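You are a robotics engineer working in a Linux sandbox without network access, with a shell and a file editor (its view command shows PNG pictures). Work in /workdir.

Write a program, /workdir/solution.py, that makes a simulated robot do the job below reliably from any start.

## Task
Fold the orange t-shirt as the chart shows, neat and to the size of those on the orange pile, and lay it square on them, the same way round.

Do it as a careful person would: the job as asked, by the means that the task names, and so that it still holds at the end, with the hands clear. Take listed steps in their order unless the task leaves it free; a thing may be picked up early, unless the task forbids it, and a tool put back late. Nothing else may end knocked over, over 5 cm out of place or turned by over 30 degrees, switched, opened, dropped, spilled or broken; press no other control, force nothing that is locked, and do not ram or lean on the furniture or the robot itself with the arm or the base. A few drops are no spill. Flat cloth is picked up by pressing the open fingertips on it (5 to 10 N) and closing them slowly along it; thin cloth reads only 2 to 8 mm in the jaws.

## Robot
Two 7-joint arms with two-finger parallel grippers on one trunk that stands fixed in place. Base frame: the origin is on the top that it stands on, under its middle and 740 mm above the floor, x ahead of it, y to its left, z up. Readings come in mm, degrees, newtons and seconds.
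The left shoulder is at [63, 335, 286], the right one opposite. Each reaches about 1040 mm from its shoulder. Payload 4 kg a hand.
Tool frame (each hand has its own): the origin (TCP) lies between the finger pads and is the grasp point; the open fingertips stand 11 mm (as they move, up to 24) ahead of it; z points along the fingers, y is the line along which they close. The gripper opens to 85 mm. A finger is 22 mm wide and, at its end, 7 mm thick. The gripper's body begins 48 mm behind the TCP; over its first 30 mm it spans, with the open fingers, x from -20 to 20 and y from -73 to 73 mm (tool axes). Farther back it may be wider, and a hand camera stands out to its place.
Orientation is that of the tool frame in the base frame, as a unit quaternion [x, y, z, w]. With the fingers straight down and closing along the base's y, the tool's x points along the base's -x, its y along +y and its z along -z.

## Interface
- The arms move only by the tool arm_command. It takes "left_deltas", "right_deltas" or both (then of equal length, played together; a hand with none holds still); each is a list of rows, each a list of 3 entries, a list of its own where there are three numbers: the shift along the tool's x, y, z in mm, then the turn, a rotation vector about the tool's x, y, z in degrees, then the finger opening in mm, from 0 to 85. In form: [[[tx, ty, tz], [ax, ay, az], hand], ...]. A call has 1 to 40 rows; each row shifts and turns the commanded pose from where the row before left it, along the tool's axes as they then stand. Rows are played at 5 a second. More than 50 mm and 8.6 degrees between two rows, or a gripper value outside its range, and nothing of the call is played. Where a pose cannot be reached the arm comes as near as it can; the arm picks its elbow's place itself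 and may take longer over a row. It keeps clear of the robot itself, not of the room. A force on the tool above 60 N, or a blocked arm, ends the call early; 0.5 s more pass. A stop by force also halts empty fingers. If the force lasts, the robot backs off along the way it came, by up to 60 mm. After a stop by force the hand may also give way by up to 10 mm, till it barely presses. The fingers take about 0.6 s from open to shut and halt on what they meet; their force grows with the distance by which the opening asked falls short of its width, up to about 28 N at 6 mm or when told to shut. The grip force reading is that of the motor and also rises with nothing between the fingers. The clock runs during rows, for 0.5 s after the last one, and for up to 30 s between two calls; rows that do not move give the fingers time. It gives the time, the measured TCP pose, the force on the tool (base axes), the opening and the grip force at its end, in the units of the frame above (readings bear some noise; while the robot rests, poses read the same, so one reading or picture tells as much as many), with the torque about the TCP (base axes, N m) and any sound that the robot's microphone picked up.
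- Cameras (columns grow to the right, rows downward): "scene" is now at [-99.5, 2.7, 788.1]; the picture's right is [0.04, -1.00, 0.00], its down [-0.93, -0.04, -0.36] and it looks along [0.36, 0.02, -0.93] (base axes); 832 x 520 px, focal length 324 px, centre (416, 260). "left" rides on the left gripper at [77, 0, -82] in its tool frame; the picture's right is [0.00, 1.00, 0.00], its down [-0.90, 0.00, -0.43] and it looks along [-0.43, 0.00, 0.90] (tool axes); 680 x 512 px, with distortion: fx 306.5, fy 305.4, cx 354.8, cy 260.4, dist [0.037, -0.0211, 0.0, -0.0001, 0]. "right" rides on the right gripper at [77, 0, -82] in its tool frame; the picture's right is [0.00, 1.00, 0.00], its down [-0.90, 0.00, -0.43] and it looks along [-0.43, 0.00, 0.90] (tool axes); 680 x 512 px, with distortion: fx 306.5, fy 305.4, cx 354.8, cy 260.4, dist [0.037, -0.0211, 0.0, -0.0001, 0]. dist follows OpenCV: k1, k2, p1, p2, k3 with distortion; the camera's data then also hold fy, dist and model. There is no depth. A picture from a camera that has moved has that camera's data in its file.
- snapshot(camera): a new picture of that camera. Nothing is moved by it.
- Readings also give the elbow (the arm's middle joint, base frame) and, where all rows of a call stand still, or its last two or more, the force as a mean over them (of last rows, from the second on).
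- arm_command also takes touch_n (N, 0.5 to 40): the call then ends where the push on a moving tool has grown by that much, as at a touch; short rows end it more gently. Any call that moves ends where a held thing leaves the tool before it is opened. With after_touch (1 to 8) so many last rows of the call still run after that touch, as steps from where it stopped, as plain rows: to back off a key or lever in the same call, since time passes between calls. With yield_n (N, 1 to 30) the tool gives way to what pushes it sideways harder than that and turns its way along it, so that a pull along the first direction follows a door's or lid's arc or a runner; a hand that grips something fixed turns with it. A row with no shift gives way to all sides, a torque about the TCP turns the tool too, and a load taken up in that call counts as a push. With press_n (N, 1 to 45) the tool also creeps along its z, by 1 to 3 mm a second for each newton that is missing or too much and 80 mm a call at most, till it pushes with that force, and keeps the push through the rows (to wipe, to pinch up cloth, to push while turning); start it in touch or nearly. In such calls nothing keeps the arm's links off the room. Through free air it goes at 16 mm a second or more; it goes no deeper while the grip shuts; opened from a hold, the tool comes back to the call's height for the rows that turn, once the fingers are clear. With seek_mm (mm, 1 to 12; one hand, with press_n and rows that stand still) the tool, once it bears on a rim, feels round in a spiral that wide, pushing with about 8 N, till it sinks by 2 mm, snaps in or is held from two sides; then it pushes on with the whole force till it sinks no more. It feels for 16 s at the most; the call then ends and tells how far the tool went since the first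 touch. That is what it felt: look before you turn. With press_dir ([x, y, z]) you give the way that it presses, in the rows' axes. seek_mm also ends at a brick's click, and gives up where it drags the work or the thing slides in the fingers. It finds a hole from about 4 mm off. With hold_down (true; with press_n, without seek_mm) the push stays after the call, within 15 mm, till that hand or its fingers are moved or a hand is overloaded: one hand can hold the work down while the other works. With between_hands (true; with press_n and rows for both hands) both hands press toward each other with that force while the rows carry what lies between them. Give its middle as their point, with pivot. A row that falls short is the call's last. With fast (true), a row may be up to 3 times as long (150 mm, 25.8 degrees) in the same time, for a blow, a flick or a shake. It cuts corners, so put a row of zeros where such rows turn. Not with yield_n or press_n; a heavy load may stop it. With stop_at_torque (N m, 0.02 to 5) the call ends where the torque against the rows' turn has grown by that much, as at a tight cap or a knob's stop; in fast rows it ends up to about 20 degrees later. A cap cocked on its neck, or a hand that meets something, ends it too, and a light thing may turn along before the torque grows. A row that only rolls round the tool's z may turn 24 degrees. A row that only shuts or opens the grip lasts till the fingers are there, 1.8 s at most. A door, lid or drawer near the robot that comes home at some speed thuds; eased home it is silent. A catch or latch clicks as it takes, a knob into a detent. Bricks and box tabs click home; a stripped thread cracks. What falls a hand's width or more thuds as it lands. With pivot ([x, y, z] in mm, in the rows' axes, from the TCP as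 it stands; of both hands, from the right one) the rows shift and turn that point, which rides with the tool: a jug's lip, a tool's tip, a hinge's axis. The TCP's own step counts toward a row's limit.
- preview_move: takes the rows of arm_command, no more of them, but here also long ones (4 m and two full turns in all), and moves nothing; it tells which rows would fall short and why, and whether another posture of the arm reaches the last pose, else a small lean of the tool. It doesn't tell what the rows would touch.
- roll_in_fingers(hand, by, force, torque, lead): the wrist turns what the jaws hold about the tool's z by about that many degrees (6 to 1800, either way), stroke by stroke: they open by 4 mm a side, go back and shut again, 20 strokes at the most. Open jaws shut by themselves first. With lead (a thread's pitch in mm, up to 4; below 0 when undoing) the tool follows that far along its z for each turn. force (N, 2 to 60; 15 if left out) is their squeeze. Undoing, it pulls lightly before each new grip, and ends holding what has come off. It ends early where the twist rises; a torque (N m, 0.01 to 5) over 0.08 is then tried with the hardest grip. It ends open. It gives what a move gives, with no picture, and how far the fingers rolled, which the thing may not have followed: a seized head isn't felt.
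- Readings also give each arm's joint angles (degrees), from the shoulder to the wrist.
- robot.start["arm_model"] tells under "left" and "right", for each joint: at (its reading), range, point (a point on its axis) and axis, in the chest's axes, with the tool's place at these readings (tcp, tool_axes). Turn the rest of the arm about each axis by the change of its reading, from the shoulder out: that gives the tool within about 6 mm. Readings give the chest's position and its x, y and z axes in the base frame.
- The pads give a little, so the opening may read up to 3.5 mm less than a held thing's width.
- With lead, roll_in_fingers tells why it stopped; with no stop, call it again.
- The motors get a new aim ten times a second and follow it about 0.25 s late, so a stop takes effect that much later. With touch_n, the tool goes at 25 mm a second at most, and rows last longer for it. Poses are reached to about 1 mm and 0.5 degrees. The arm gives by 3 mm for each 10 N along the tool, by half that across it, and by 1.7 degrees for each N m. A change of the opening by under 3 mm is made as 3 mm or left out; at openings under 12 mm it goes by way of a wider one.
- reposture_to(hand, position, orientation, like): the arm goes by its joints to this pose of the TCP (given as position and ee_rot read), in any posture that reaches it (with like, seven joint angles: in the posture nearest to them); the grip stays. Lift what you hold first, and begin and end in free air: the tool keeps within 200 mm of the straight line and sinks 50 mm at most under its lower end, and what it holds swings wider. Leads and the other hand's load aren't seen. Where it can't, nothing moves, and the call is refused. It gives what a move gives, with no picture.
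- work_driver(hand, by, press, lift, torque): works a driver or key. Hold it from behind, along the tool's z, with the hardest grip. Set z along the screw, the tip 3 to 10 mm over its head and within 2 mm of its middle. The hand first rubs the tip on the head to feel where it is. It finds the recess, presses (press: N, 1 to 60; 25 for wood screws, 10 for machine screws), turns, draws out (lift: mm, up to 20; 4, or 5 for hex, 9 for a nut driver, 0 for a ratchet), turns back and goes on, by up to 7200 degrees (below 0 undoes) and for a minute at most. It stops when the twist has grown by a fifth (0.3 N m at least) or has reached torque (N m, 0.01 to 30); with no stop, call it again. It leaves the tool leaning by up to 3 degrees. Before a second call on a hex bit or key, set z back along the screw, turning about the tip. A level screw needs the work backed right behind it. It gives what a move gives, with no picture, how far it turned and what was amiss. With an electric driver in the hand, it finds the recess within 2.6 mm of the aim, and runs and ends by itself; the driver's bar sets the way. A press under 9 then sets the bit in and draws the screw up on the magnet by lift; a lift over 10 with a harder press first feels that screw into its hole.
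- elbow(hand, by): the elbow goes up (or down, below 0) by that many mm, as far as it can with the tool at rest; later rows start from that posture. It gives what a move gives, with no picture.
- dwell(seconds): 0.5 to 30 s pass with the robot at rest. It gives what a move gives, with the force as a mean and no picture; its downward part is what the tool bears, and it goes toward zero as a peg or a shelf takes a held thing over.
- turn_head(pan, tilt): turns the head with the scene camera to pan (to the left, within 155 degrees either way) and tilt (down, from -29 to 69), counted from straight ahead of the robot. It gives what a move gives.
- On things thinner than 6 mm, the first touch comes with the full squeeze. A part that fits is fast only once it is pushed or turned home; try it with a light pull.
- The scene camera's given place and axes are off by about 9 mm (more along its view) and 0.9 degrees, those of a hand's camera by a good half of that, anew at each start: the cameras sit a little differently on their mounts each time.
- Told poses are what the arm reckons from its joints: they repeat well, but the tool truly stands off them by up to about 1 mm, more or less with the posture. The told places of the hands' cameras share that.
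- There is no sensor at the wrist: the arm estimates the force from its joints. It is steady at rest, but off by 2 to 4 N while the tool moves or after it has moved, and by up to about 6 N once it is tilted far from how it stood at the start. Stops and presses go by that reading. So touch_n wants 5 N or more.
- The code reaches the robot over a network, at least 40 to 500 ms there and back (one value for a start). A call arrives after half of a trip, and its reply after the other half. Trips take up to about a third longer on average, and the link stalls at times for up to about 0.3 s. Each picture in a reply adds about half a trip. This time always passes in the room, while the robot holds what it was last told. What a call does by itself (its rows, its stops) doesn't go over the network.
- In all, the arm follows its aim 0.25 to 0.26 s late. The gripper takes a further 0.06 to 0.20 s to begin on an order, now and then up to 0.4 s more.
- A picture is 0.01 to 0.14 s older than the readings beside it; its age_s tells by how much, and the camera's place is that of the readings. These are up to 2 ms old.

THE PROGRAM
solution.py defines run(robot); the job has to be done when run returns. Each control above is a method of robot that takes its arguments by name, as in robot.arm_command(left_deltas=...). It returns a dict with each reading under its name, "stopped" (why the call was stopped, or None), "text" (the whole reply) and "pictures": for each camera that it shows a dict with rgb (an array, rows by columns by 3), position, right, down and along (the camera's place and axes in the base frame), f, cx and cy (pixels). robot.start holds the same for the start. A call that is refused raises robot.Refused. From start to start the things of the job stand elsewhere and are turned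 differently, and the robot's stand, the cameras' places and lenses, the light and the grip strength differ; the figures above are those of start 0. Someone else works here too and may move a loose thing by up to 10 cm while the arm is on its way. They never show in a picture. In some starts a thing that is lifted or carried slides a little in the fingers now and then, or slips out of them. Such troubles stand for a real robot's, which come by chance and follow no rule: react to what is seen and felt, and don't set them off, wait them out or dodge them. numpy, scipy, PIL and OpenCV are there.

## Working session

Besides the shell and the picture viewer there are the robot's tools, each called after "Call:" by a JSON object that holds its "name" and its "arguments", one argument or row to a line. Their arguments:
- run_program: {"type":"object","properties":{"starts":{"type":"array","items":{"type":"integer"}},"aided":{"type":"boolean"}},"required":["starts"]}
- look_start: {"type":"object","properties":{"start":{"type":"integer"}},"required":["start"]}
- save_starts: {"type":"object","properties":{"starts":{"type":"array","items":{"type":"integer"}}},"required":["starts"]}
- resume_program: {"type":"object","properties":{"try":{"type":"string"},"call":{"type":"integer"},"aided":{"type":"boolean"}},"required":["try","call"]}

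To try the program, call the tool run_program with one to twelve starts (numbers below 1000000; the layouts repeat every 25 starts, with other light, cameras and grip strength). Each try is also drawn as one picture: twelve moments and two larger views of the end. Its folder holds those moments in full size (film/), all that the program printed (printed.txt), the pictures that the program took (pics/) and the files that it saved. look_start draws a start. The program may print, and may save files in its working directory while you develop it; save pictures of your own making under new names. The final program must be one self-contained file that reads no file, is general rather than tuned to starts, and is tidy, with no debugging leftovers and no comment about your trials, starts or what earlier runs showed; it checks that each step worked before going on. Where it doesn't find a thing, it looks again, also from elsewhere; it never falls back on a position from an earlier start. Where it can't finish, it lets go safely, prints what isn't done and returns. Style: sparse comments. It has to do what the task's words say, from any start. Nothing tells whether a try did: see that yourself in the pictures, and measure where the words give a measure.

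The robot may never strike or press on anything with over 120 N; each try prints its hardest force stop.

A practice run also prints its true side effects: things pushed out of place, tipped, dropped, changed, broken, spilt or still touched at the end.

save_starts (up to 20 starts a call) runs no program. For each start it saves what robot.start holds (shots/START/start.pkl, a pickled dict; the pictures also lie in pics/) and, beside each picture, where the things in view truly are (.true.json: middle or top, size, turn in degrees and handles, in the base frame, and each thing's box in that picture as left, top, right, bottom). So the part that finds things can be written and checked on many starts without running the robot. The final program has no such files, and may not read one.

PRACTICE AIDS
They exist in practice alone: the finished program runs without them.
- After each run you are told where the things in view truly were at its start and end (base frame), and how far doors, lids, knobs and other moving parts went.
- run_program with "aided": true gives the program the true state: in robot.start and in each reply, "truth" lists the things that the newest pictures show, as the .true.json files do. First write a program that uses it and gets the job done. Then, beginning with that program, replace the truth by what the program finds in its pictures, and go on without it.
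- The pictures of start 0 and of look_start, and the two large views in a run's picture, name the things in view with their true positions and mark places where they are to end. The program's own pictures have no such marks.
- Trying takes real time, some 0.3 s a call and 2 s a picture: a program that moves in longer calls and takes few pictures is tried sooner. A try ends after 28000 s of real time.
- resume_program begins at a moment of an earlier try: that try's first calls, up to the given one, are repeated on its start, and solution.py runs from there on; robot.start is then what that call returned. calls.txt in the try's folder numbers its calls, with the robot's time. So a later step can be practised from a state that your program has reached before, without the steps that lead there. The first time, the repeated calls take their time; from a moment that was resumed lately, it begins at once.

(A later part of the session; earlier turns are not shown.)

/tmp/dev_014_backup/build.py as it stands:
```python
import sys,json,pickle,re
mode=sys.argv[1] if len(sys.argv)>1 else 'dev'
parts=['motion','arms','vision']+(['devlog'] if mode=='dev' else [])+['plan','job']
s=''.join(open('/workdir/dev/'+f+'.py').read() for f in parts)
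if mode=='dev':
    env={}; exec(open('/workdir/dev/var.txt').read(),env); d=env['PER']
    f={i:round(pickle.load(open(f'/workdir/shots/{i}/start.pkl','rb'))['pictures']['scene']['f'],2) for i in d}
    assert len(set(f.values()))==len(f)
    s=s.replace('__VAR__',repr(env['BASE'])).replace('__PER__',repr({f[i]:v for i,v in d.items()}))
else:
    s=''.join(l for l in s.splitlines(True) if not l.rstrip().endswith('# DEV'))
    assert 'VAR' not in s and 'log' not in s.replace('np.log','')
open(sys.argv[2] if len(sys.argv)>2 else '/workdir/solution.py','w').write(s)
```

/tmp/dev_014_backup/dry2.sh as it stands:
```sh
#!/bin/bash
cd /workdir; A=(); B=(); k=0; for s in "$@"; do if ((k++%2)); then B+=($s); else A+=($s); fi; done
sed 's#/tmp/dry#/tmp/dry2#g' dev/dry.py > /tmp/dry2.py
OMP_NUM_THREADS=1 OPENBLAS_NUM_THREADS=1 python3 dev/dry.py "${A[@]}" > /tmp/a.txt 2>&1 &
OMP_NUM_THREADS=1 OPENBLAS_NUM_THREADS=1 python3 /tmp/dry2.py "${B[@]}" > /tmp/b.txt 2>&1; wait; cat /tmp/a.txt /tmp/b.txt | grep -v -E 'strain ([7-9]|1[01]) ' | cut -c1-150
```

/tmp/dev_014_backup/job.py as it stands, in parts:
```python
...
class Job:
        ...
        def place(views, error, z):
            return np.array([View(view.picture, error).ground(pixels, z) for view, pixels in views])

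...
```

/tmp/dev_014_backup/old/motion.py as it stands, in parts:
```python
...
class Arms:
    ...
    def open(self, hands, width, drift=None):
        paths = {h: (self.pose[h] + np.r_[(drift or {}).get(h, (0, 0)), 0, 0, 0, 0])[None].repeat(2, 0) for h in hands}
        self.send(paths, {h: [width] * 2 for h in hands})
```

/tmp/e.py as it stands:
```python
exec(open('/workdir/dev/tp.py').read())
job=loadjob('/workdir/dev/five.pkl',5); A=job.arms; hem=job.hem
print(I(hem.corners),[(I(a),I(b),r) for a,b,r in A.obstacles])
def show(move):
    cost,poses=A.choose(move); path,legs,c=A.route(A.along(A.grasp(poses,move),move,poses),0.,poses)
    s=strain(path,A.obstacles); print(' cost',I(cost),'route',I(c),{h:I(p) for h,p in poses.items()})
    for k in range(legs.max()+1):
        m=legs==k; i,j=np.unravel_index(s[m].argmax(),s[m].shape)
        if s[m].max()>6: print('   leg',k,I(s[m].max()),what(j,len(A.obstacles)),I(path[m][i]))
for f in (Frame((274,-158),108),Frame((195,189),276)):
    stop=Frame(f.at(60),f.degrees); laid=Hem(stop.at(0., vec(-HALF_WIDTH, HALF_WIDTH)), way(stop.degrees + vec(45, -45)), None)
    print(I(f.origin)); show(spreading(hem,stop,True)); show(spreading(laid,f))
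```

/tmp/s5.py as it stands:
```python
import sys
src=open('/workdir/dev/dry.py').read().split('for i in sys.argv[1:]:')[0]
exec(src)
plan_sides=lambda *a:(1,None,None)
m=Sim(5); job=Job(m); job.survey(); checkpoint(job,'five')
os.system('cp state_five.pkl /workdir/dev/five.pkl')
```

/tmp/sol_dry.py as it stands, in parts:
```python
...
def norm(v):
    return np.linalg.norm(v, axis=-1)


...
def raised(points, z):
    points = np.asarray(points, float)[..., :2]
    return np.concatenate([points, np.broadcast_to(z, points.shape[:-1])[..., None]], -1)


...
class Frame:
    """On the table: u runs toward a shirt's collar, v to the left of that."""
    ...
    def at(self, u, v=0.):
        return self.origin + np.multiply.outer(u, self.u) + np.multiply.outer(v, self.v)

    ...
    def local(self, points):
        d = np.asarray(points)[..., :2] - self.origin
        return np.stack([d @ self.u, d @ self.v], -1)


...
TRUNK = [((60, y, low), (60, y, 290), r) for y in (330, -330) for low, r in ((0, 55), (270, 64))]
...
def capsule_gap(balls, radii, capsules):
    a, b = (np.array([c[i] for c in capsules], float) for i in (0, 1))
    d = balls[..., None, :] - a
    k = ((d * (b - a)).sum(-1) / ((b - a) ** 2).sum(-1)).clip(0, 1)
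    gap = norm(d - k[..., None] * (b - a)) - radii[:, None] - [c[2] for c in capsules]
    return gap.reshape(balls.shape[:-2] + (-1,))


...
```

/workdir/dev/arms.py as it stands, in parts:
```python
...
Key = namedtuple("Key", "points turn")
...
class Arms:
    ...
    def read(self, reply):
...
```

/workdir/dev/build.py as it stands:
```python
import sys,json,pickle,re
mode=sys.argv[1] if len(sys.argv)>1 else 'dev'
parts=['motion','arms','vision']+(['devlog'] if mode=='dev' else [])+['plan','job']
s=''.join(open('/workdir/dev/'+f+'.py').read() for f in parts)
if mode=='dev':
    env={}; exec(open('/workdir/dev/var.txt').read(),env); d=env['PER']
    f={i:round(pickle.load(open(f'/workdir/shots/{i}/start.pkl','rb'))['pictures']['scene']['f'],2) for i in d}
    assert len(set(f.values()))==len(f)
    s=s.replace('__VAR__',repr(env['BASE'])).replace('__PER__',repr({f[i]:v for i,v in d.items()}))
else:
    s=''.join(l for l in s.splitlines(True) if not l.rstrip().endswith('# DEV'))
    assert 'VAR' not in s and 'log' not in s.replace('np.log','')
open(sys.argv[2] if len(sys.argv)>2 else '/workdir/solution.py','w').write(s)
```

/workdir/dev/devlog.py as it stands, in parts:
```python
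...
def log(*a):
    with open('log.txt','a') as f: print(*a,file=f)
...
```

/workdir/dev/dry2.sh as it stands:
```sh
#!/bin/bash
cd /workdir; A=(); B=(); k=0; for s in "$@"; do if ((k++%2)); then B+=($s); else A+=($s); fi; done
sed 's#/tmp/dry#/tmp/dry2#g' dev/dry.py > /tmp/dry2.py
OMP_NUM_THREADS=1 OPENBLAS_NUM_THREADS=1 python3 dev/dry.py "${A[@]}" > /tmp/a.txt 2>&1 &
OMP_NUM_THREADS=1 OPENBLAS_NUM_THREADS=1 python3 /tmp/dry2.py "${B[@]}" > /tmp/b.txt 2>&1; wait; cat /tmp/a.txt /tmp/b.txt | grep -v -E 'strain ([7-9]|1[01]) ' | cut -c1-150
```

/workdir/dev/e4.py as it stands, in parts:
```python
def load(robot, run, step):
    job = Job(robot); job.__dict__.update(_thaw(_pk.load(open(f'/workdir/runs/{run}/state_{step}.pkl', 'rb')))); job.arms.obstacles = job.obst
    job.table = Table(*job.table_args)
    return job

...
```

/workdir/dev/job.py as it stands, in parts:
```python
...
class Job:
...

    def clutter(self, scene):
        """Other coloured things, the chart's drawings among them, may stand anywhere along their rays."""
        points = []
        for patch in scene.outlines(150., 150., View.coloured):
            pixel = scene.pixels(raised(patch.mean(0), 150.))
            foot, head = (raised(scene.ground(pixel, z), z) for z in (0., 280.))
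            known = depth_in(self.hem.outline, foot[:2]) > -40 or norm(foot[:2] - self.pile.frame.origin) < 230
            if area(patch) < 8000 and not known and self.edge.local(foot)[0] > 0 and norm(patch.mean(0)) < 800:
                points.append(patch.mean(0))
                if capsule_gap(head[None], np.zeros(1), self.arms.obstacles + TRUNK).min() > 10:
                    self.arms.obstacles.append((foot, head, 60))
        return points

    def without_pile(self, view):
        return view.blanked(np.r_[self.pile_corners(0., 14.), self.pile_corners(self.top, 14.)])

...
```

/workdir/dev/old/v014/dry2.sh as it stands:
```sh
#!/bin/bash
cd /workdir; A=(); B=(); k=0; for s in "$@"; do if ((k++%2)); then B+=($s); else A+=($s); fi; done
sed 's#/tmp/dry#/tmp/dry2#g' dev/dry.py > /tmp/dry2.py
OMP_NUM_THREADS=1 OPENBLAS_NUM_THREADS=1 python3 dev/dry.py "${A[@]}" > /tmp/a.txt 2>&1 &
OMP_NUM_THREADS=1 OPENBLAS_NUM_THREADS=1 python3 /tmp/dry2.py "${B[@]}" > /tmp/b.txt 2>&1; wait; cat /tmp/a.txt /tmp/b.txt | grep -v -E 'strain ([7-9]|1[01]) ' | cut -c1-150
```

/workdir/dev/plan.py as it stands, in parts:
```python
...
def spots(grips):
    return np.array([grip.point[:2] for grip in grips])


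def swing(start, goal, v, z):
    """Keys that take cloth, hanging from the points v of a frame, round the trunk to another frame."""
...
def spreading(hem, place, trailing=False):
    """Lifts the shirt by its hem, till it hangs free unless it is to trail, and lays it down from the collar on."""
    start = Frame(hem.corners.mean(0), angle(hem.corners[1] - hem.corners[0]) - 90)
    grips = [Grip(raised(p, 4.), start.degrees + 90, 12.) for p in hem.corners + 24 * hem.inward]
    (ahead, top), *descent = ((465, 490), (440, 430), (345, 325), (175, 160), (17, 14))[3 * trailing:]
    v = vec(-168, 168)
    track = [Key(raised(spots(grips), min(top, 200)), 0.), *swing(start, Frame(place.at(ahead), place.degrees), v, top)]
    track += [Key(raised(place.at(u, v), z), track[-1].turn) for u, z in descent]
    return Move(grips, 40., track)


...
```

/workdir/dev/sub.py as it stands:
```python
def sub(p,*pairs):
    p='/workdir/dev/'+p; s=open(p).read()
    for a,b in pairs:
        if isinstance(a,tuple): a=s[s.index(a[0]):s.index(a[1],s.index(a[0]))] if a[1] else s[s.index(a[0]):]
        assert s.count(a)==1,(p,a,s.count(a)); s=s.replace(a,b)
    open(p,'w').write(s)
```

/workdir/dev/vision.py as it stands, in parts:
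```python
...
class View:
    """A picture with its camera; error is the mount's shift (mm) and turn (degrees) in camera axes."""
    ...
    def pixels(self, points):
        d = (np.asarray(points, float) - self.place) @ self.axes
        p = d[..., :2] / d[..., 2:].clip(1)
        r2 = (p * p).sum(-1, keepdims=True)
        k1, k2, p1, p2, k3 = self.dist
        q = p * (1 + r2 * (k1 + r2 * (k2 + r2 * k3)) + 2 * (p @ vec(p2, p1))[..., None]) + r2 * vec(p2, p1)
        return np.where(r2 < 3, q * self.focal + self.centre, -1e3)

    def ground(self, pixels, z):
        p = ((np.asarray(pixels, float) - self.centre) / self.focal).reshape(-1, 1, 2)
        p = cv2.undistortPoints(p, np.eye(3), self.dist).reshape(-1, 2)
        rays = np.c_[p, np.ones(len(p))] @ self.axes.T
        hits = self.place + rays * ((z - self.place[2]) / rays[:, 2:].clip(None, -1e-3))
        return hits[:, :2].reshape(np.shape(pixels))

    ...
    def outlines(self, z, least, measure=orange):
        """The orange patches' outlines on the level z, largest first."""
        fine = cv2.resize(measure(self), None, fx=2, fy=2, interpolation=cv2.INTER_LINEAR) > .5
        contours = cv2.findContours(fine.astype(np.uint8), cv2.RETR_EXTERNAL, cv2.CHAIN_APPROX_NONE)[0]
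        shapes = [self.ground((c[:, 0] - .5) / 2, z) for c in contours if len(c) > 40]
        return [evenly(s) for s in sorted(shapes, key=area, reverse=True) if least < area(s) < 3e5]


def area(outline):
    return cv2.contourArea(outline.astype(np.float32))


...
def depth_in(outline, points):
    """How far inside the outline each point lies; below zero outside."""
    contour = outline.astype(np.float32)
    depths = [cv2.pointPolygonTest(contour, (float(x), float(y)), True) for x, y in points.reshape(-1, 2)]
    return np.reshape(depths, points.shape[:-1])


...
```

```bash
cd /workdir; python3 - <<'E'
import json,glob
for s in (5,1,17,0,3,8,24):
    for f in glob.glob(f'/workdir/shots/{s}/pics/*.true.json'):
        t=json.load(open(f)); t=t['things'] if isinstance(t,dict) and 'things' in t else t
        for x in t:
            if 'shirt' not in x['name']: print(s,f[-20:],{k:v for k,v in x.items() if k in('name','centre','size','yaw','top_z')})
E
grep -h "^survey" runs/025_start*/log.txt | grep -o "clutter.*"
python3 - <<'E'
exec(open('/workdir/dev/sub.py').read())
sub('job.py',(('    def clutter(','    def without_pile('),'''    def clutter(self, scene):
        """Other coloured things, the chart's drawings among them, are taken to stand upright about that height."""
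        points = []
        for patch in scene.outlines(150., 150., View.coloured):
            point = patch.mean(0)
            behind = scene.ground(scene.pixels(raised(point, 150.)), 0.)
            known = depth_in(self.hem.outline, behind) > -40 or norm(behind - self.pile.frame.origin) < 230
            if area(patch) < 8000 and not known and self.edge.local(behind)[0] > 0 and norm(point) < 800:
                points.append(point)
                if capsule_gap(raised(point, 280.)[None], np.zeros(1), self.arms.obstacles + TRUNK).min() > 10:
                    self.arms.obstacles.append((raised(point, 0.), raised(point, 270.), 62))
        return points

'''))
E
python3 dev/build.py; python3 /tmp/s5.py;  python3 /tmp/e.py
```

```text
5 /000_scene.true.json {'name': 'folding chart', 'centre': [532.0, 75.0, 133.0], 'size': [420.0, 193.0, 265.0], 'yaw': -70.0}
5 /000_right.true.json {'name': 'folding chart', 'centre': [532.0, 75.0, 133.0], 'size': [420.0, 193.0, 265.0], 'yaw': -70.0}
5 s/000_left.true.json {'name': 'folding chart', 'centre': [532.0, 75.0, 133.0], 'size': [420.0, 193.0, 265.0], 'yaw': -70.0}
1 /000_scene.true.json {'name': 'folding chart', 'centre': [47.0, -558.0, 133.0], 'size': [420.0, 193.0, 265.0], 'yaw': 138.0}
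1 /000_right.true.json {'name': 'folding chart', 'centre': [47.0, -558.0, 133.0], 'size': [420.0, 193.0, 265.0], 'yaw': 138.0}
1 s/000_left.true.json {'name': 'folding chart', 'centre': [47.0, -558.0, 133.0], 'size': [420.0, 193.0, 265.0], 'yaw': 138.0}
17 /000_scene.true.json {'name': 'folding chart', 'centre': [197.0, -613.0, 133.0], 'size': [420.0, 193.0, 265.0], 'yaw': 133.0}
17 /000_right.true.json {'name': 'folding chart', 'centre': [197.0, -613.0, 133.0], 'size': [420.0, 193.0, 265.0], 'yaw': 133.0}
17 s/000_left.true.json {'name': 'folding chart', 'centre': [197.0, -613.0, 133.0], 'size': [420.0, 193.0, 265.0], 'yaw': 133.0}
8 /000_scene.true.json {'name': 'folding chart', 'centre': [161.0, -632.0, 133.0], 'size': [420.0, 193.0, 265.0], 'yaw': 144.0}
8 /000_right.true.json {'name': 'folding chart', 'centre': [161.0, -632.0, 133.0], 'size': [420.0, 193.0, 265.0], 'yaw': 144.0}
8 s/000_left.true.json {'name': 'folding chart', 'centre': [161.0, -632.0, 133.0], 'size': [420.0, 193.0, 265.0], 'yaw': 144.0}
24 /000_scene.true.json {'name': 'folding chart', 'centre': [175.0, -644.0, 133.0], 'size': [420.0, 193.0, 265.0], 'yaw': 129.0}
24 /000_right.true.json {'name': 'folding chart', 'centre': [175.0, -644.0, 133.0], 'size': [420.0, 193.0, 265.0], 'yaw': 129.0}
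24 s/000_left.true.json {'name': 'folding chart', 'centre': [175.0, -644.0, 133.0], 'size': [420.0, 193.0, 265.0], 'yaw': 129.0}
clutter [[-262,-112],[-272,-213],[-271,-308],[-277,-402]] 3
clutter [[-73,-462],[78,-623],[2,-541],[6,-519]] 3
clutter [[-235,-378],[-218,-275],[-289,288],[-200,-171],[-308,338],[-184,-70],[-301,313]] 5
clutter [[-193,-467],[-189,-360],[-186,-151],[-187,-255],[-291,284]] 5
clutter [[-183,-267],[-180,-163],[-176,50]] 3
clutter [[-196,-351],[-187,-246],[-179,-143]] 3
clutter [] 0
clutter [[-236,-480],[-210,-379],[-185,-278],[-161,-179]] 4
clutter [[-214,-68],[-222,-267],[-223,-170],[-228,-362]] 3
clutter [[-235,-329],[-232,-232]] 2
clutter [[15,-539],[-63,-467],[-218,-330],[-140,-398]] 4
clutter [[-205,-533],[-208,-443],[-214,-344],[-214,-240]] 4
[[173,-36],[40,257]] [('[583,-72,0]', '[583,-72,270]', 62), ('[498,113,0]', '[498,113,270]', 62), ('[542,27,0]', '[542,27,270]', 62)]
[274,-158]
 cost 7145 route 6128 {'right': '[170,-12,4,204,0,0]', 'left': '[62,241,11,24,36,16]'}
   leg 4 28 R ball/cap (np.int64(0), np.int64(9)) [136,94,160,87,6,4,470,67,160,268,54,35]
   leg 5 13 R ball/cap (np.int64(0), np.int64(9)) [104,70,160,94,1,2,434,84,160,274,44,26]
 cost 556 route 437 {'left': '[401,-36,4,108,0,0]', 'right': '[100,-145,6,276,1,-12]'}
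   leg 0 7 R ball/cap (np.int64(4), np.int64(5)) [401,-36,4,108,0,0,100,-145,6,276,1,-12]
[195,189]
 cost 13510 route 11350 {'right': '[170,-12,4,384,0,0]', 'left': '[62,241,11,204,36,16]'}
   leg 0 34 L roll [62,241,11,204,36,16,170,-12,4,384,0,0]
   leg 4 28 L ball/cap (np.int64(0), np.int64(9)) [457,78,160,123,60,20,172,-98,160,310,15,12]
   leg 6 30 R ball/cap (np.int64(0), np.int64(5)) [379,43,87,96,9,-1,45,17,88,276,-20,-26]
 cost 1880 route 777 {'left': '[44,100,5,108,-1,4]', 'right': '[361,129,4,96,0,0]'}
   leg 0 31 L ball/cap (np.int64(4), np.int64(5)) [44,100,5,108,-1,4,361,129,4,96,0,0]
```

```bash
cd /workdir; python3 - <<'E'
exec(open('/workdir/dev/sub.py').read())
sub('plan.py',('''    track = [Key(raised(spots(grips), min(top, 200)), 0.), *swing(start, Frame(place.at(ahead), place.degrees), v, top)]
''','''    track = [Key(raised(spots(grips), min(top, 200)), 0.)]
    track += swing(start, Frame(place.at(ahead), place.degrees), v * (.7 if trailing else 1), top)
'''))
E
python3 dev/build.py; sed -i 's/stop=Frame(f.at(60),f.degrees);/stop=Frame(f.at(uu),f.degrees);/; s/^for f in (Frame((274,-158),108),Frame((195,189),276)):/for f,uu in product((Frame((274,-158),108),Frame((195,189),276)),(0,60)):/' /tmp/e.py; python3 /tmp/e.py
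```

```text
[[173,-36],[40,257]] [('[583,-72,0]', '[583,-72,270]', 62), ('[498,113,0]', '[498,113,270]', 62), ('[542,27,0]', '[542,27,270]', 62)]
[274,-158]
 cost 200 route 62 {'right': '[170,-12,4,204,0,0]', 'left': '[62,241,11,24,36,16]'}
 cost 2189 route 1730 {'left': '[420,-93,4,108,0,0]', 'right': '[121,-201,8,288,7,-23]'}
   leg 1 19 R bend [481,-106,490,108,14,-14,165,-219,490,288,4,3]
[274,-158]
 cost 201 route 62 {'right': '[170,-12,4,204,0,0]', 'left': '[62,241,11,24,36,16]'}
 cost 556 route 437 {'left': '[401,-36,4,108,0,0]', 'right': '[100,-145,6,276,1,-12]'}
   leg 0 7 R ball/cap (np.int64(4), np.int64(5)) [401,-36,4,108,0,0,100,-145,6,276,1,-12]
[195,189]
 cost 1582 route 310 {'right': '[170,-12,4,384,0,0]', 'left': '[62,241,11,24,36,16]'}
 cost 1161 route 989 {'left': '[35,166,7,108,-5,15]', 'right': '[355,189,4,96,0,0]'}
[195,189]
 cost 3095 route 1738 {'right': '[170,-12,4,384,0,0]', 'left': '[62,241,11,204,36,16]'}
   leg 0 34 L roll [62,241,11,204,36,16,170,-12,4,384,0,0]
   leg 6 18 R ball/cap (np.int64(0), np.int64(5)) [354,40,87,96,5,1,70,19,87,276,-22,-18]
 cost 1880 route 777 {'left': '[44,100,5,108,-1,4]', 'right': '[361,129,4,96,0,0]'}
   leg 0 31 L ball/cap (np.int64(4), np.int64(5)) [44,100,5,108,-1,4,361,129,4,96,0,0]
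```

```bash
cd /workdir; time timeout 570 bash dev/dry2.sh 5 17 1 6
```

```text
===== 5 286.7 s sim 256
   spread [59400,7509] [195,189,276] BEST
   spread [3779,3277] [274,-158,108] BEST
   spread [57320,6601] [195,199,276] BEST
   spread [59400,7509] [195,189,276] BEST
   spread [59400,7509] [195,189,276] BEST
   spread [3779,3277] [274,-158,108] BEST
   spread [57320,6601] [195,199,276] BEST
   spread [57320,6601] [195,199,276] BEST
   spread [3779,3277] [274,-158,108] BEST
   spread [58415,6914] [212,180,272] BEST
plan 10 prior 1407 rough 1456 ['73', '391', '24'] 4 s -1 [274,-158,108] [324,-128,108]  BEST
   spread [3780,3280] [274,-158,108] BEST
plan 142 prior 65 rough 90 ['100', '29'] 33 s [381,-234,118] 75.0  BEST
plan 71 prior 36 rough 4075 ['42283', '7'] 72 s [246,15,18] 1  BEST
plan 71 prior 2530 rough 2618 ['467', '4'] 41 s [251,-105,148] -1  BEST
===== 1 156.4 s sim 216
   spread [2611,5392] [38,-57,332] BEST
   spread [2966,5497] [21,-62,336] BEST
plan 10 prior 173 rough 175 ['2', '3', '2'] 3 s 1 [484,-214,140] [494,-281,144]  BEST
plan 142 prior 67 rough 87 ['67', '2'] 32 s [448,-170,134] 75.0  BEST
plan 71 prior 34 rough 85 ['298', '3'] 48 s [268,-84,84] 1  BEST
===== 17 126.1 s sim 219
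   spread [2871,5472] [21,-62,336] BEST
plan 10 prior 185 rough 197 ['99', '2', '2'] 2 s 1 [481,-308,132] [433,-387,136]  BEST
plan 142 prior 113 rough 120 ['118', '13'] 29 s [510,-242,166] 120.0  BEST
plan 71 prior 32 rough 123 ['969', '40'] 45 s [317,-145,106] 1  BEST
===== 6 110.0 s sim 227
   spread [3207,15918] [172,173,284] BEST
plan 10 prior 942 rough 987 ['278', '109', '45'] 3 s -1 [92,239,308] [60,188,300] stay BEST
plan 142 prior 138 rough 225 ['99', '23'] 26 s [121,169,-60] 120.0  BEST
plan 71 prior 33 rough 73 ['76', '6'] 28 s [259,-61,20] 1  BEST
real	7m23.486s
user	10m55.125s
sys	0m18.298s
```

Call:
{"name": "run_program", "arguments": {
  "starts": [105,130,122,124,123,103,106,116,114,102,109,120],
  "aided": false
}}

```text
start 105: the program ran to its end; ended at 183 s after 56 calls; force stops 0; side effects: none; picture: runs/026_start105/film.png
truly, at the start (base frame, mm): orange t-shirt middle [245.0, 168.0, 23.0], its own corners (two of the hem, then the upper outer ends) [[174.0, -39.0, 2.0], [39.0, 260.0, 2.0], [308.0, 254.0, 1.0], [354.0, 183.0, 1.0]], the middle of its top edge [286.0, 221.0, 35.0], 38% lying open; folding chart middle [532.0, 75.0, 133.0], turned -70.0 degrees; folded orange t-shirt middle [152.0, 526.0, 31.0], turned -77.0 degrees; folded orange t-shirt middle [151.0, 535.0, 10.0], turned -80.0 degrees
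truly, at the end (base frame, mm): orange t-shirt middle [281.0, 17.0, 18.0], its own corners (two of the hem, then the upper outer ends) [[66.0, 112.0, 2.0], [401.0, 85.0, 21.0], [413.0, 79.0, 2.0], [359.0, -82.0, 1.0]], the middle of its top edge [352.0, 37.0, 25.0], 29% lying open; folded orange t-shirt middle [152.0, 526.0, 31.0], turned -77.0 degrees; spray starch can middle [680.0, -400.0, 102.0], turned -114.0 degrees; folded orange t-shirt middle [151.0, 535.0, 10.0], turned -80.0 degrees
Not done: the hem's corners are not to be seen

start 130: the program ran to its end; ended at 167 s after 57 calls; force stops 0; side effects: none; picture: runs/026_start130/film.png
truly, at the start (base frame, mm): orange t-shirt middle [245.0, 168.0, 23.0], its own corners (two of the hem, then the upper outer ends) [[174.0, -39.0, 2.0], [39.0, 260.0, 2.0], [308.0, 254.0, 1.0], [354.0, 183.0, 1.0]], the middle of its top edge [286.0, 221.0, 35.0], 38% lying open; folding chart middle [532.0, 75.0, 133.0], turned -70.0 degrees; folded orange t-shirt middle [152.0, 526.0, 31.0], turned -77.0 degrees; folded orange t-shirt middle [151.0, 535.0, 10.0], turned -80.0 degrees
truly, at the end (base frame, mm): orange t-shirt middle [263.0, 99.0, 19.0], its own corners (two of the hem, then the upper outer ends) [[35.0, 157.0, 2.0], [370.0, 202.0, 12.0], [371.0, 169.0, 1.0], [360.0, -1.0, 3.0]], the middle of its top edge [328.0, 123.0, 24.0], 31% lying open; folded orange t-shirt middle [152.0, 526.0, 31.0], turned -77.0 degrees; spray starch can middle [680.0, -400.0, 102.0], turned -114.0 degrees; folded orange t-shirt middle [151.0, 535.0, 10.0], turned -80.0 degrees
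Not done: the hem's corners are not to be seen

start 122: the program ran to its end; ended at 472 s after 168 calls; force stops 0; side effects: none; picture: runs/026_start122/film.png
truly, at the start (base frame, mm): orange t-shirt middle [172.0, -201.0, 23.0], its own corners (two of the hem, then the upper outer ends) [[354.0, -80.0, 2.0], [280.0, -399.0, 2.0], [70.0, -231.0, 1.0], [76.0, -147.0, 1.0]], the middle of its top edge [107.0, -218.0, 35.0], 37% lying open; folded orange t-shirt middle [212.0, -612.0, 31.0], turned 108.0 degrees; folded orange t-shirt middle [214.0, -621.0, 10.0], turned 105.0 degrees
truly, at the end (base frame, mm): orange t-shirt middle [224.0, -605.0, 53.0], its own corners (two of the hem, then the upper outer ends) [[128.0, -677.0, 54.0], [101.0, -604.0, 56.0], [224.0, -663.0, 51.0], [186.0, -608.0, 51.0]], the middle of its top edge [122.0, -645.0, 48.0], 27% lying open; folded orange t-shirt middle [212.0, -612.0, 31.0], turned 108.0 degrees; folded orange t-shirt middle [214.0, -621.0, 10.0], turned 105.0 degrees

start 124: the program ran to its end; ended at 459 s after 163 calls; force stops 0; side effects: none; picture: runs/026_start124/film.png
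truly, at the start (base frame, mm): orange t-shirt middle [305.0, -287.0, 23.0], its own corners (two of the hem, then the upper outer ends) [[338.0, -71.0, 2.0], [524.0, -341.0, 2.0], [257.0, -382.0, 1.0], [200.0, -321.0, 1.0]], the middle of its top edge [273.0, -346.0, 35.0], 37% lying open; folding chart middle [175.0, -644.0, 133.0], turned 129.0 degrees; folded orange t-shirt middle [661.0, -464.0, 31.0], turned 121.0 degrees; folded orange t-shirt middle [663.0, -463.0, 10.0], turned 119.0 degrees
truly, at the end (base frame, mm): orange t-shirt middle [672.0, -464.0, 53.0], its own corners (two of the hem, then the upper outer ends) [[586.0, -556.0, 52.0], [545.0, -475.0, 59.0], [616.0, -458.0, 50.0], [647.0, -430.0, 50.0]], the middle of its top edge [570.0, -508.0, 49.0], 28% lying open; folding chart middle [175.0, -644.0, 133.0], turned 129.0 degrees; folded orange t-shirt middle [661.0, -464.0, 31.0], turned 121.0 degrees; folded orange t-shirt middle [663.0, -463.0, 10.0], turned 119.0 degrees

start 123: the program ran to its end; ended at 469 s after 181 calls; force stops 0; side effects: none; picture: runs/026_start123/film.png
truly, at the start (base frame, mm): orange t-shirt middle [146.0, -101.0, 23.0], its own corners (two of the hem, then the upper outer ends) [[204.0, 109.0, 2.0], [357.0, -181.0, 2.0], [88.0, -191.0, 1.0], [38.0, -123.0, 1.0]], the middle of its top edge [107.0, -156.0, 35.0], 38% lying open; folded orange t-shirt middle [484.0, -312.0, 31.0], turned 141.0 degrees; folded orange t-shirt middle [489.0, -317.0, 10.0], turned 138.0 degrees
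truly, at the end (base frame, mm): orange t-shirt middle [491.0, -290.0, 54.0], its own corners (two of the hem, then the upper outer ends) [[470.0, -408.0, 52.0], [400.0, -365.0, 56.0], [434.0, -320.0, 52.0], [466.0, -281.0, 58.0]], the middle of its top edge [414.0, -378.0, 53.0], 27% lying open; folded orange t-shirt middle [484.0, -312.0, 31.0], turned 141.0 degrees; folded orange t-shirt middle [489.0, -317.0, 10.0], turned 138.0 degrees

start 103: the program ran to its end; ended at 484 s after 175 calls; force stops 0; side effects: none; picture: runs/026_start103/film.png
truly, at the start (base frame, mm): orange t-shirt middle [182.0, -159.0, 23.0], its own corners (two of the hem, then the upper outer ends) [[156.0, 58.0, 2.0], [407.0, -152.0, 2.0], [162.0, -264.0, 1.0], [90.0, -221.0, 1.0]], the middle of its top edge [167.0, -225.0, 35.0], 38% lying open; folded orange t-shirt middle [473.0, -360.0, 31.0], turned 125.0 degrees; folded orange t-shirt middle [472.0, -357.0, 10.0], turned 122.0 degrees
truly, at the end (base frame, mm): orange t-shirt middle [486.0, -356.0, 53.0], its own corners (two of the hem, then the upper outer ends) [[408.0, -457.0, 55.0], [366.0, -387.0, 59.0], [440.0, -363.0, 47.0], [476.0, -426.0, 52.0]], the middle of its top edge [385.0, -402.0, 49.0], 27% lying open; folded orange t-shirt middle [473.0, -360.0, 31.0], turned 125.0 degrees; folded orange t-shirt middle [472.0, -357.0, 10.0], turned 122.0 degrees

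start 106: the program ran to its end; ended at 594 s after 242 calls; force stops 0; side effects: none; picture: runs/026_start106/film.png
truly, at the start (base frame, mm): orange t-shirt middle [180.0, -122.0, 23.0], its own corners (two of the hem, then the upper outer ends) [[208.0, 95.0, 2.0], [401.0, -171.0, 2.0], [135.0, -219.0, 1.0], [77.0, -159.0, 1.0]], the middle of its top edge [150.0, -182.0, 35.0], 38% lying open; folded orange t-shirt middle [439.0, -375.0, 31.0], turned 134.0 degrees; folded orange t-shirt middle [442.0, -374.0, 10.0], turned 131.0 degrees
truly, at the end (base frame, mm): orange t-shirt middle [455.0, -380.0, 58.0], its own corners (two of the hem, then the upper outer ends) [[326.0, -421.0, 71.0], [324.0, -359.0, 77.0], [535.0, -399.0, 54.0], [505.0, -361.0, 64.0]], the middle of its top edge [457.0, -431.0, 62.0], 24% lying open; folded orange t-shirt middle [439.0, -375.0, 31.0], turned 134.0 degrees; folded orange t-shirt middle [442.0, -374.0, 10.0], turned 131.0 degrees
Not done: the shirt does not lie square on the pile

start 116: the program ran to its end; ended at 428 s after 168 calls; force stops 0; side effects: none; picture: runs/026_start116/film.png
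truly, at the start (base frame, mm): orange t-shirt middle [154.0, -105.0, 23.0], its own corners (two of the hem, then the upper outer ends) [[233.0, 99.0, 2.0], [356.0, -205.0, 2.0], [87.0, -188.0, 1.0], [44.0, -116.0, 1.0]], the middle of its top edge [110.0, -156.0, 35.0], 38% lying open; folded orange t-shirt middle [498.0, -345.0, 31.0], turned 137.0 degrees; folded orange t-shirt middle [503.0, -346.0, 10.0], turned 135.0 degrees
truly, at the end (base frame, mm): orange t-shirt middle [509.0, -338.0, 53.0], its own corners (two of the hem, then the upper outer ends) [[456.0, -440.0, 53.0], [398.0, -383.0, 55.0], [440.0, -346.0, 50.0], [547.0, -422.0, 50.0]], the middle of its top edge [430.0, -419.0, 49.0], 28% lying open; folded orange t-shirt middle [498.0, -345.0, 31.0], turned 137.0 degrees; folded orange t-shirt middle [503.0, -346.0, 10.0], turned 135.0 degrees

start 114: the program ran to its end; ended at 472 s after 177 calls; force stops 0; side effects: none; picture: runs/026_start114/film.png
truly, at the start (base frame, mm): orange t-shirt middle [120.0, -146.0, 23.0], its own corners (two of the hem, then the upper outer ends) [[277.0, 6.0, 2.0], [263.0, -321.0, 2.0], [25.0, -194.0, 1.0], [16.0, -111.0, 1.0]], the middle of its top edge [59.0, -175.0, 35.0], 38% lying open; folded orange t-shirt middle [198.0, -560.0, 31.0], turned 97.0 degrees; folded orange t-shirt middle [198.0, -568.0, 10.0], turned 95.0 degrees
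truly, at the end (base frame, mm): orange t-shirt middle [203.0, -553.0, 54.0], its own corners (two of the hem, then the upper outer ends) [[90.0, -640.0, 56.0], [89.0, -530.0, 48.0], [210.0, -588.0, 46.0], [193.0, -512.0, 61.0]], the middle of its top edge [88.0, -562.0, 49.0], 28% lying open; folded orange t-shirt middle [198.0, -560.0, 31.0], turned 97.0 degrees; folded orange t-shirt middle [198.0, -568.0, 10.0], turned 95.0 degrees

start 102: the program ran to its end; ended at 509 s after 173 calls; force stops 0; side effects: none; picture: runs/026_start102/film.png
truly, at the start (base frame, mm): orange t-shirt middle [177.0, -177.0, 23.0], its own corners (two of the hem, then the upper outer ends) [[353.0, -46.0, 2.0], [296.0, -369.0, 2.0], [77.0, -212.0, 1.0], [79.0, -128.0, 1.0]], the middle of its top edge [113.0, -197.0, 35.0], 37% lying open; folded orange t-shirt middle [225.0, -543.0, 31.0], turned 103.0 degrees; folded orange t-shirt middle [225.0, -553.0, 10.0], turned 100.0 degrees
truly, at the end (base frame, mm): orange t-shirt middle [226.0, -536.0, 53.0], its own corners (two of the hem, then the upper outer ends) [[115.0, -598.0, 59.0], [104.0, -530.0, 60.0], [222.0, -589.0, 50.0], [213.0, -543.0, 50.0]], the middle of its top edge [116.0, -550.0, 47.0], 27% lying open; folded orange t-shirt middle [224.0, -543.0, 31.0], turned 103.0 degrees; folded orange t-shirt middle [225.0, -553.0, 10.0], turned 100.0 degrees

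start 109: the program ran to its end; ended at 490 s after 184 calls; force stops 0; side effects: none; picture: runs/026_start109/film.png
truly, at the start (base frame, mm): orange t-shirt middle [82.0, -166.0, 23.0], its own corners (two of the hem, then the upper outer ends) [[221.0, 3.0, 2.0], [243.0, -324.0, 2.0], [-7.0, -224.0, 1.0], [-25.0, -142.0, 1.0]], the middle of its top edge [25.0, -201.0, 35.0], 38% lying open; folded orange t-shirt middle [149.0, -533.0, 31.0], turned 78.0 degrees; folded orange t-shirt middle [151.0, -532.0, 10.0], turned 76.0 degrees
truly, at the end (base frame, mm): orange t-shirt middle [157.0, -534.0, 53.0], its own corners (two of the hem, then the upper outer ends) [[37.0, -559.0, 52.0], [55.0, -478.0, 55.0], [141.0, -522.0, 52.0], [156.0, -507.0, 55.0]], the middle of its top edge [46.0, -512.0, 49.0], 28% lying open; folded orange t-shirt middle [149.0, -533.0, 31.0], turned 78.0 degrees; folded orange t-shirt middle [151.0, -532.0, 10.0], turned 76.0 degrees

start 120: the program ran to its end; ended at 549 s after 187 calls; force stops 0; side effects: none; picture: runs/026_start120/film.png
truly, at the start (base frame, mm): orange t-shirt middle [61.0, -161.0, 23.0], its own corners (two of the hem, then the upper outer ends) [[209.0, 0.0, 2.0], [213.0, -328.0, 2.0], [-31.0, -215.0, 1.0], [-45.0, -132.0, 1.0]], the middle of its top edge [2.0, -193.0, 35.0], 38% lying open; folded orange t-shirt middle [124.0, -547.0, 31.0], turned 94.0 degrees; folded orange t-shirt middle [124.0, -553.0, 10.0], turned 91.0 degrees
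truly, at the end (base frame, mm): orange t-shirt middle [133.0, -545.0, 53.0], its own corners (two of the hem, then the upper outer ends) [[21.0, -598.0, 61.0], [17.0, -502.0, 57.0], [104.0, -530.0, 56.0], [120.0, -498.0, 50.0]], the middle of its top edge [24.0, -567.0, 48.0], 28% lying open; folded orange t-shirt middle [124.0, -547.0, 31.0], turned 94.0 degrees; folded orange t-shirt middle [124.0, -553.0, 10.0], turned 91.0 degrees
```

```bash
cd /workdir; cat > dev/brief.sh <<'E'
r=$1; shift; for s in "$@"; do echo "== $s"; grep -E 'RETRY|FAILED|^plan|^end|^pack|^folded|^crease|^strip|left behind|^slid|^spread|back out|^shoulders' /workdir/runs/${r}_start$s/log.txt | sed -E 's/^plan [0-9]+ prior [0-9]+ rough [0-9]+//; s/ BEST//; s/ [0-9]+ s / /' | tr -d "'" | cut -c1-110 | tr '\n' ';' ; echo " moved" $(grep '   moved' /workdir/runs/${r}_start$s/log.txt | awk '{print $2}') $(grep '## end' /workdir/runs/${r}_start$s/log.txt | grep -o 'top [0-9.]*'); done
E
bash dev/brief.sh 026 105 130 122 124 123 103 106 116 114 102 109 120; python3 dev/grid.py 026 122,124,123,103,106,116,114,102,109,120 pack0,end 0.8 3 "(0,340,0,340)"
```

```text
== 105
 [114, 217, 6] 1 [235,159,264] [292,136,260] ;RETRY spread the hems corners are not to be seen;RETRY spread the hems corners are not to be seen;RETRY spread the hems corners are not to be seen;FAILED the hems corners are not to be seen; moved 0
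== 130
 [188, 145] 1 [195,239,276] [195,239,276] stay;RETRY spread the hems corners are not to be seen;RETRY spread the hems corners are not to be seen;RETRY spread the hems corners are not to be seen;FAILED the hems corners are not to be seen; moved 0
== 122
 [149, 90, 115] -1 [205,209,276] [125,219,276] ;spread [483,410] 161 [228,18];crease [94,103,101,98];slid [[-2,6],[478,3]];crease [111,113,112,111]; [52, 6] [297,184,-95] 120.0 ;slid [[-1,-5],[479,-2]];strip [-99, -98, -96, -94, 98, 98, 97, 95] neck [481,-4];shoulders 120.0 [3,3] 1;folded [274,-53] -93 [245,200]; [609, 4] [251,-55,-3] 1 ;pack [252,-55] -6 [249,202] [103,111] [[61,-84],[69,84]] 50;left behind [0. 0.] [6.3, 7.3];   back out left;end ([-5,1], 3.2, [227,210], [-4,-11]); moved 0 0 0 0 0 0 0 0
== 124
 [3, 3, 3] 1 [453,-237,136] [453,-357,136] ;spread [488,416] 165 [230,2];crease [110,112,109,98];slid [[1,1],[481,-2]];crease [103,111,112,114]; [87, 11] [536,-227,167] 120.0 ;slid [[1,6],[481,-2]];strip [-102, -106, -105, -105, 105, 106, 105, 108] neck [482,-4];shoulders 120.0 [4,-6] 0;folded [302,-176] 165 [247,213]; [751, 54] [260,-138,95] 1 ;pack [261,-142] 97 [249,210] [110,102] [[68,-84],[60,84]] 50;left behind [0. 0.] [9.1, 8.0];end ([-2,7], -4.1, [232,212], [-2,7]); moved 0 0 0 0 0 0 0 0
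== 123
 [209, 101, 28] -1 [69,248,312] [36,199,304] stay;spread [488,346] 137 [223,9];crease [107,107,102,101];slid [[-4,6],[476,0]];crease [102,110,110,108]; [123, 54] [97,186,-55] 75.0 ;slid [[-5,-6],[475,-3]];strip [-101, -99, -96, -96, 97, 100, 97, 93] neck [483,1];shoulders 75.0 [3,-9] -1;folded [237,-52] -55 [257,207]; [50, 5] [257,-76,25] 1 ;pack [255,-73] 23 [257,206] [100,116] [[58,-84],[73,84]] 51;left behind [0. 0.] [5.9, 6.6];end ([-12,-2], 3.7, [238,211], [-2,-23]); moved 0 0 0 0 0 0 0 0
== 103
 [234, 127, 27] -1 [69,248,312] [46,189,304] stay;spread [477,311] 128 [227,21];crease [98,96,82,71];slid [[-4,8],[476,4]];crease [101,105,100,93]; [155, 30] [133,164,-58] 75.0 ;slid [[-4,-5],[476,-2]];strip [-98, -98, -95, -97, 97, 99, 96, 92] neck [485,2];shoulders 75.0 [-10,-14] -1;folded [255,-74] -57 [246,200]; [69, 7] [255,-77,33] 1 ;pack [256,-74] 30 [248,200] [103,111] [[61,-84],[69,84]] 50;left behind [0. 0.] [8.5, 7.8];end ([-8,5], -1.6, [235,204], [-4,-8]); moved 0 0 0 0 0 0 0 0
== 106
 [219, 107, 40] -1 [92,229,308] [60,178,300] stay;spread [483,362] 140 [226,14];crease [100,103,100,99];slid [[-3,10],[477,-2]];crease [116,115,112,109]; [99, 22] [123,169,-60] 120.0 ;slid [[-3,-3],[477,-1]];strip [-92, -95, -93, -96, 91, 95, 95, 95] neck [484,0];shoulders 120.0 [0,0] 0;folded [199,-27] -50 [210,225]; [80, 5] [239,-50,10] 1 ;pack [237,-48] 9 [210,226] [62,119] [[20,-84],[50,84]] 70;left behind [0.06 0.  ] [2.7, 9.8];RETRY stack a layer of the shirt stayed on the table;pack [224,-51] 5 [216,225] [64,118] [[18,-84],[48,84]] 70;left behind [0. 0.] [1.6, 9.8];RETRY stack a layer of the shirt stayed on the table;pack [237,-56] 4 [233,229] [25,137] [[-25,-84],[53,84]] 70;left behind [0. 0.] [5.9, 9.0];end None;RETRY inspect the shirt does not lie square on the pile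;end None;RETRY inspect the shirt does not lie square on the pile;end None;RETRY inspect the shirt does not lie square on the pile;FAILED the shirt does not lie square on the pile; moved 0 0 0 0 0 0 0 0 0 0
== 116
 [4, 4, 52] 1 [473,-187,136] [413,-257,136] ;spread [474,347] 135 [235,-11];crease [110,112,108,98];slid [[2,0],[482,-7]];crease [83,98,104,110]; [60, 3] [432,-174,133] 75.0 ;slid [[-20,16],[460,-2]];RETRY fold_hem the shirt did not come along; [68] [434,-199,131] 75.0 stay;strip [-101, -106, -106, -110, 101, 105, 108, 103] neck [484,0];shoulders 75.0 [-3,-6] 2;folded [253,14] 131 [253,215]; [74, 3] [273,-66,111] 1 ;pack [271,-64] 111 [252,215] [111,103] [[69,-84],[61,84]] 50;left behind [0.   0.08] [8.5, 7.8];end ([-6,1], -0.9, [241,218], [0,5]); moved 0 0 0 0 0 2 0 0
== 114
 [111, 66, 100] -1 [252,166,260] [198,183,256] ;spread [488,435] 164 [225,3];crease [97,104,103,100];slid [[0,6],[480,5]];crease [106,109,110,107]; [119, 55] [201,209,-85] 120.0 ;slid [[4,3],[483,-6]];strip [-105, -107, -103, -99, 107, 105, 103, 101] neck [483,3];shoulders 120.0 [4,9] -1;folded [227,-33] -85 [246,218]; [349, 44] [185,-117,35] 1 ;pack [185,-117] 32 [253,219] [106,114] [[64,-84],[71,84]] 51;left behind [0. 0.] [8.8, 7.2];   back out left;end ([4,-3], 1.5, [241,226], [11,-18]); moved 0 0 0 0 0 0 0 0
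== 102
 [149, 89, 120] -1 [205,209,276] [125,219,276] ;spread [477,414] 162 [223,3];crease [104,102,92,80];slid [[-3,5],[477,0]];crease [114,118,115,112]; [61, 6] [297,184,-95] 120.0 ;slid [[0,-3],[480,-3]];strip [-97, -98, -96, -95, 93, 98, 97, 96] neck [483,-4];shoulders 120.0 [-5,9] -2;folded [281,-48] -98 [241,202]; [345, 4] [258,-51,-8] 1 ;pack [261,-52] -11 [244,205] [103,107] [[61,-84],[65,84]] 50;left behind [0. 0.] [7.6, 8.4];end ([6,0], -0.3, [240,213], [7,-10]); moved 0 0 0 0 0 0 0 0
== 109
 [249, 71, 110] 1 [252,-166,100] [182,-196,100] stay;spread [481,444] 164 [228,4];crease [88,98,102,101];slid [[-1,-5],[479,-10]];crease [115,119,117,117]; [105, 13] [253,-217,99] 120.0 ;slid [[2,4],[482,3]];strip [-98, -102, -101, -103, 98, 102, 104, 101] neck [482,2];shoulders 120.0 [1,10] 0;folded [206,16] 99 [255,208]; [416, 31] [226,-124,79] 1 ;pack [224,-120] 79 [252,210] [108,111] [[66,-84],[69,84]] 50;left behind [0. 0.] [8.0, 7.2];   back out left;end ([1,1], 3.5, [232,214], [3,-14]); moved 0 0 0 0 0 2 0 0
== 120
 [97, 72, 110] 1 [252,-166,100] [182,-196,100] stay;spread [481,446] 163 [234,3];crease [95,107,108,104];slid [[1,-3],[481,-8]];crease [113,109,105,102]; [117, 59] [184,-216,82] 120.0 ;slid [[1,-2],[481,7]];strip [-106, -103, -99, -99, 99, 103, 100, 96] neck [483,-3];shoulders 120.0 [4,-6] 0;folded [213,22] 81 [255,209]; [487, 53] [233,-98,91] 1 ;pack [233,-97] 92 [251,211] [114,102] [[70,-84],[60,84]] 52;left behind [0.   0.04] [6.5, 8.2];   back out left;end ([-1,1], 2.3, [229,212], [4,-6]); moved 0 0 0 0 0 0 0 0
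```

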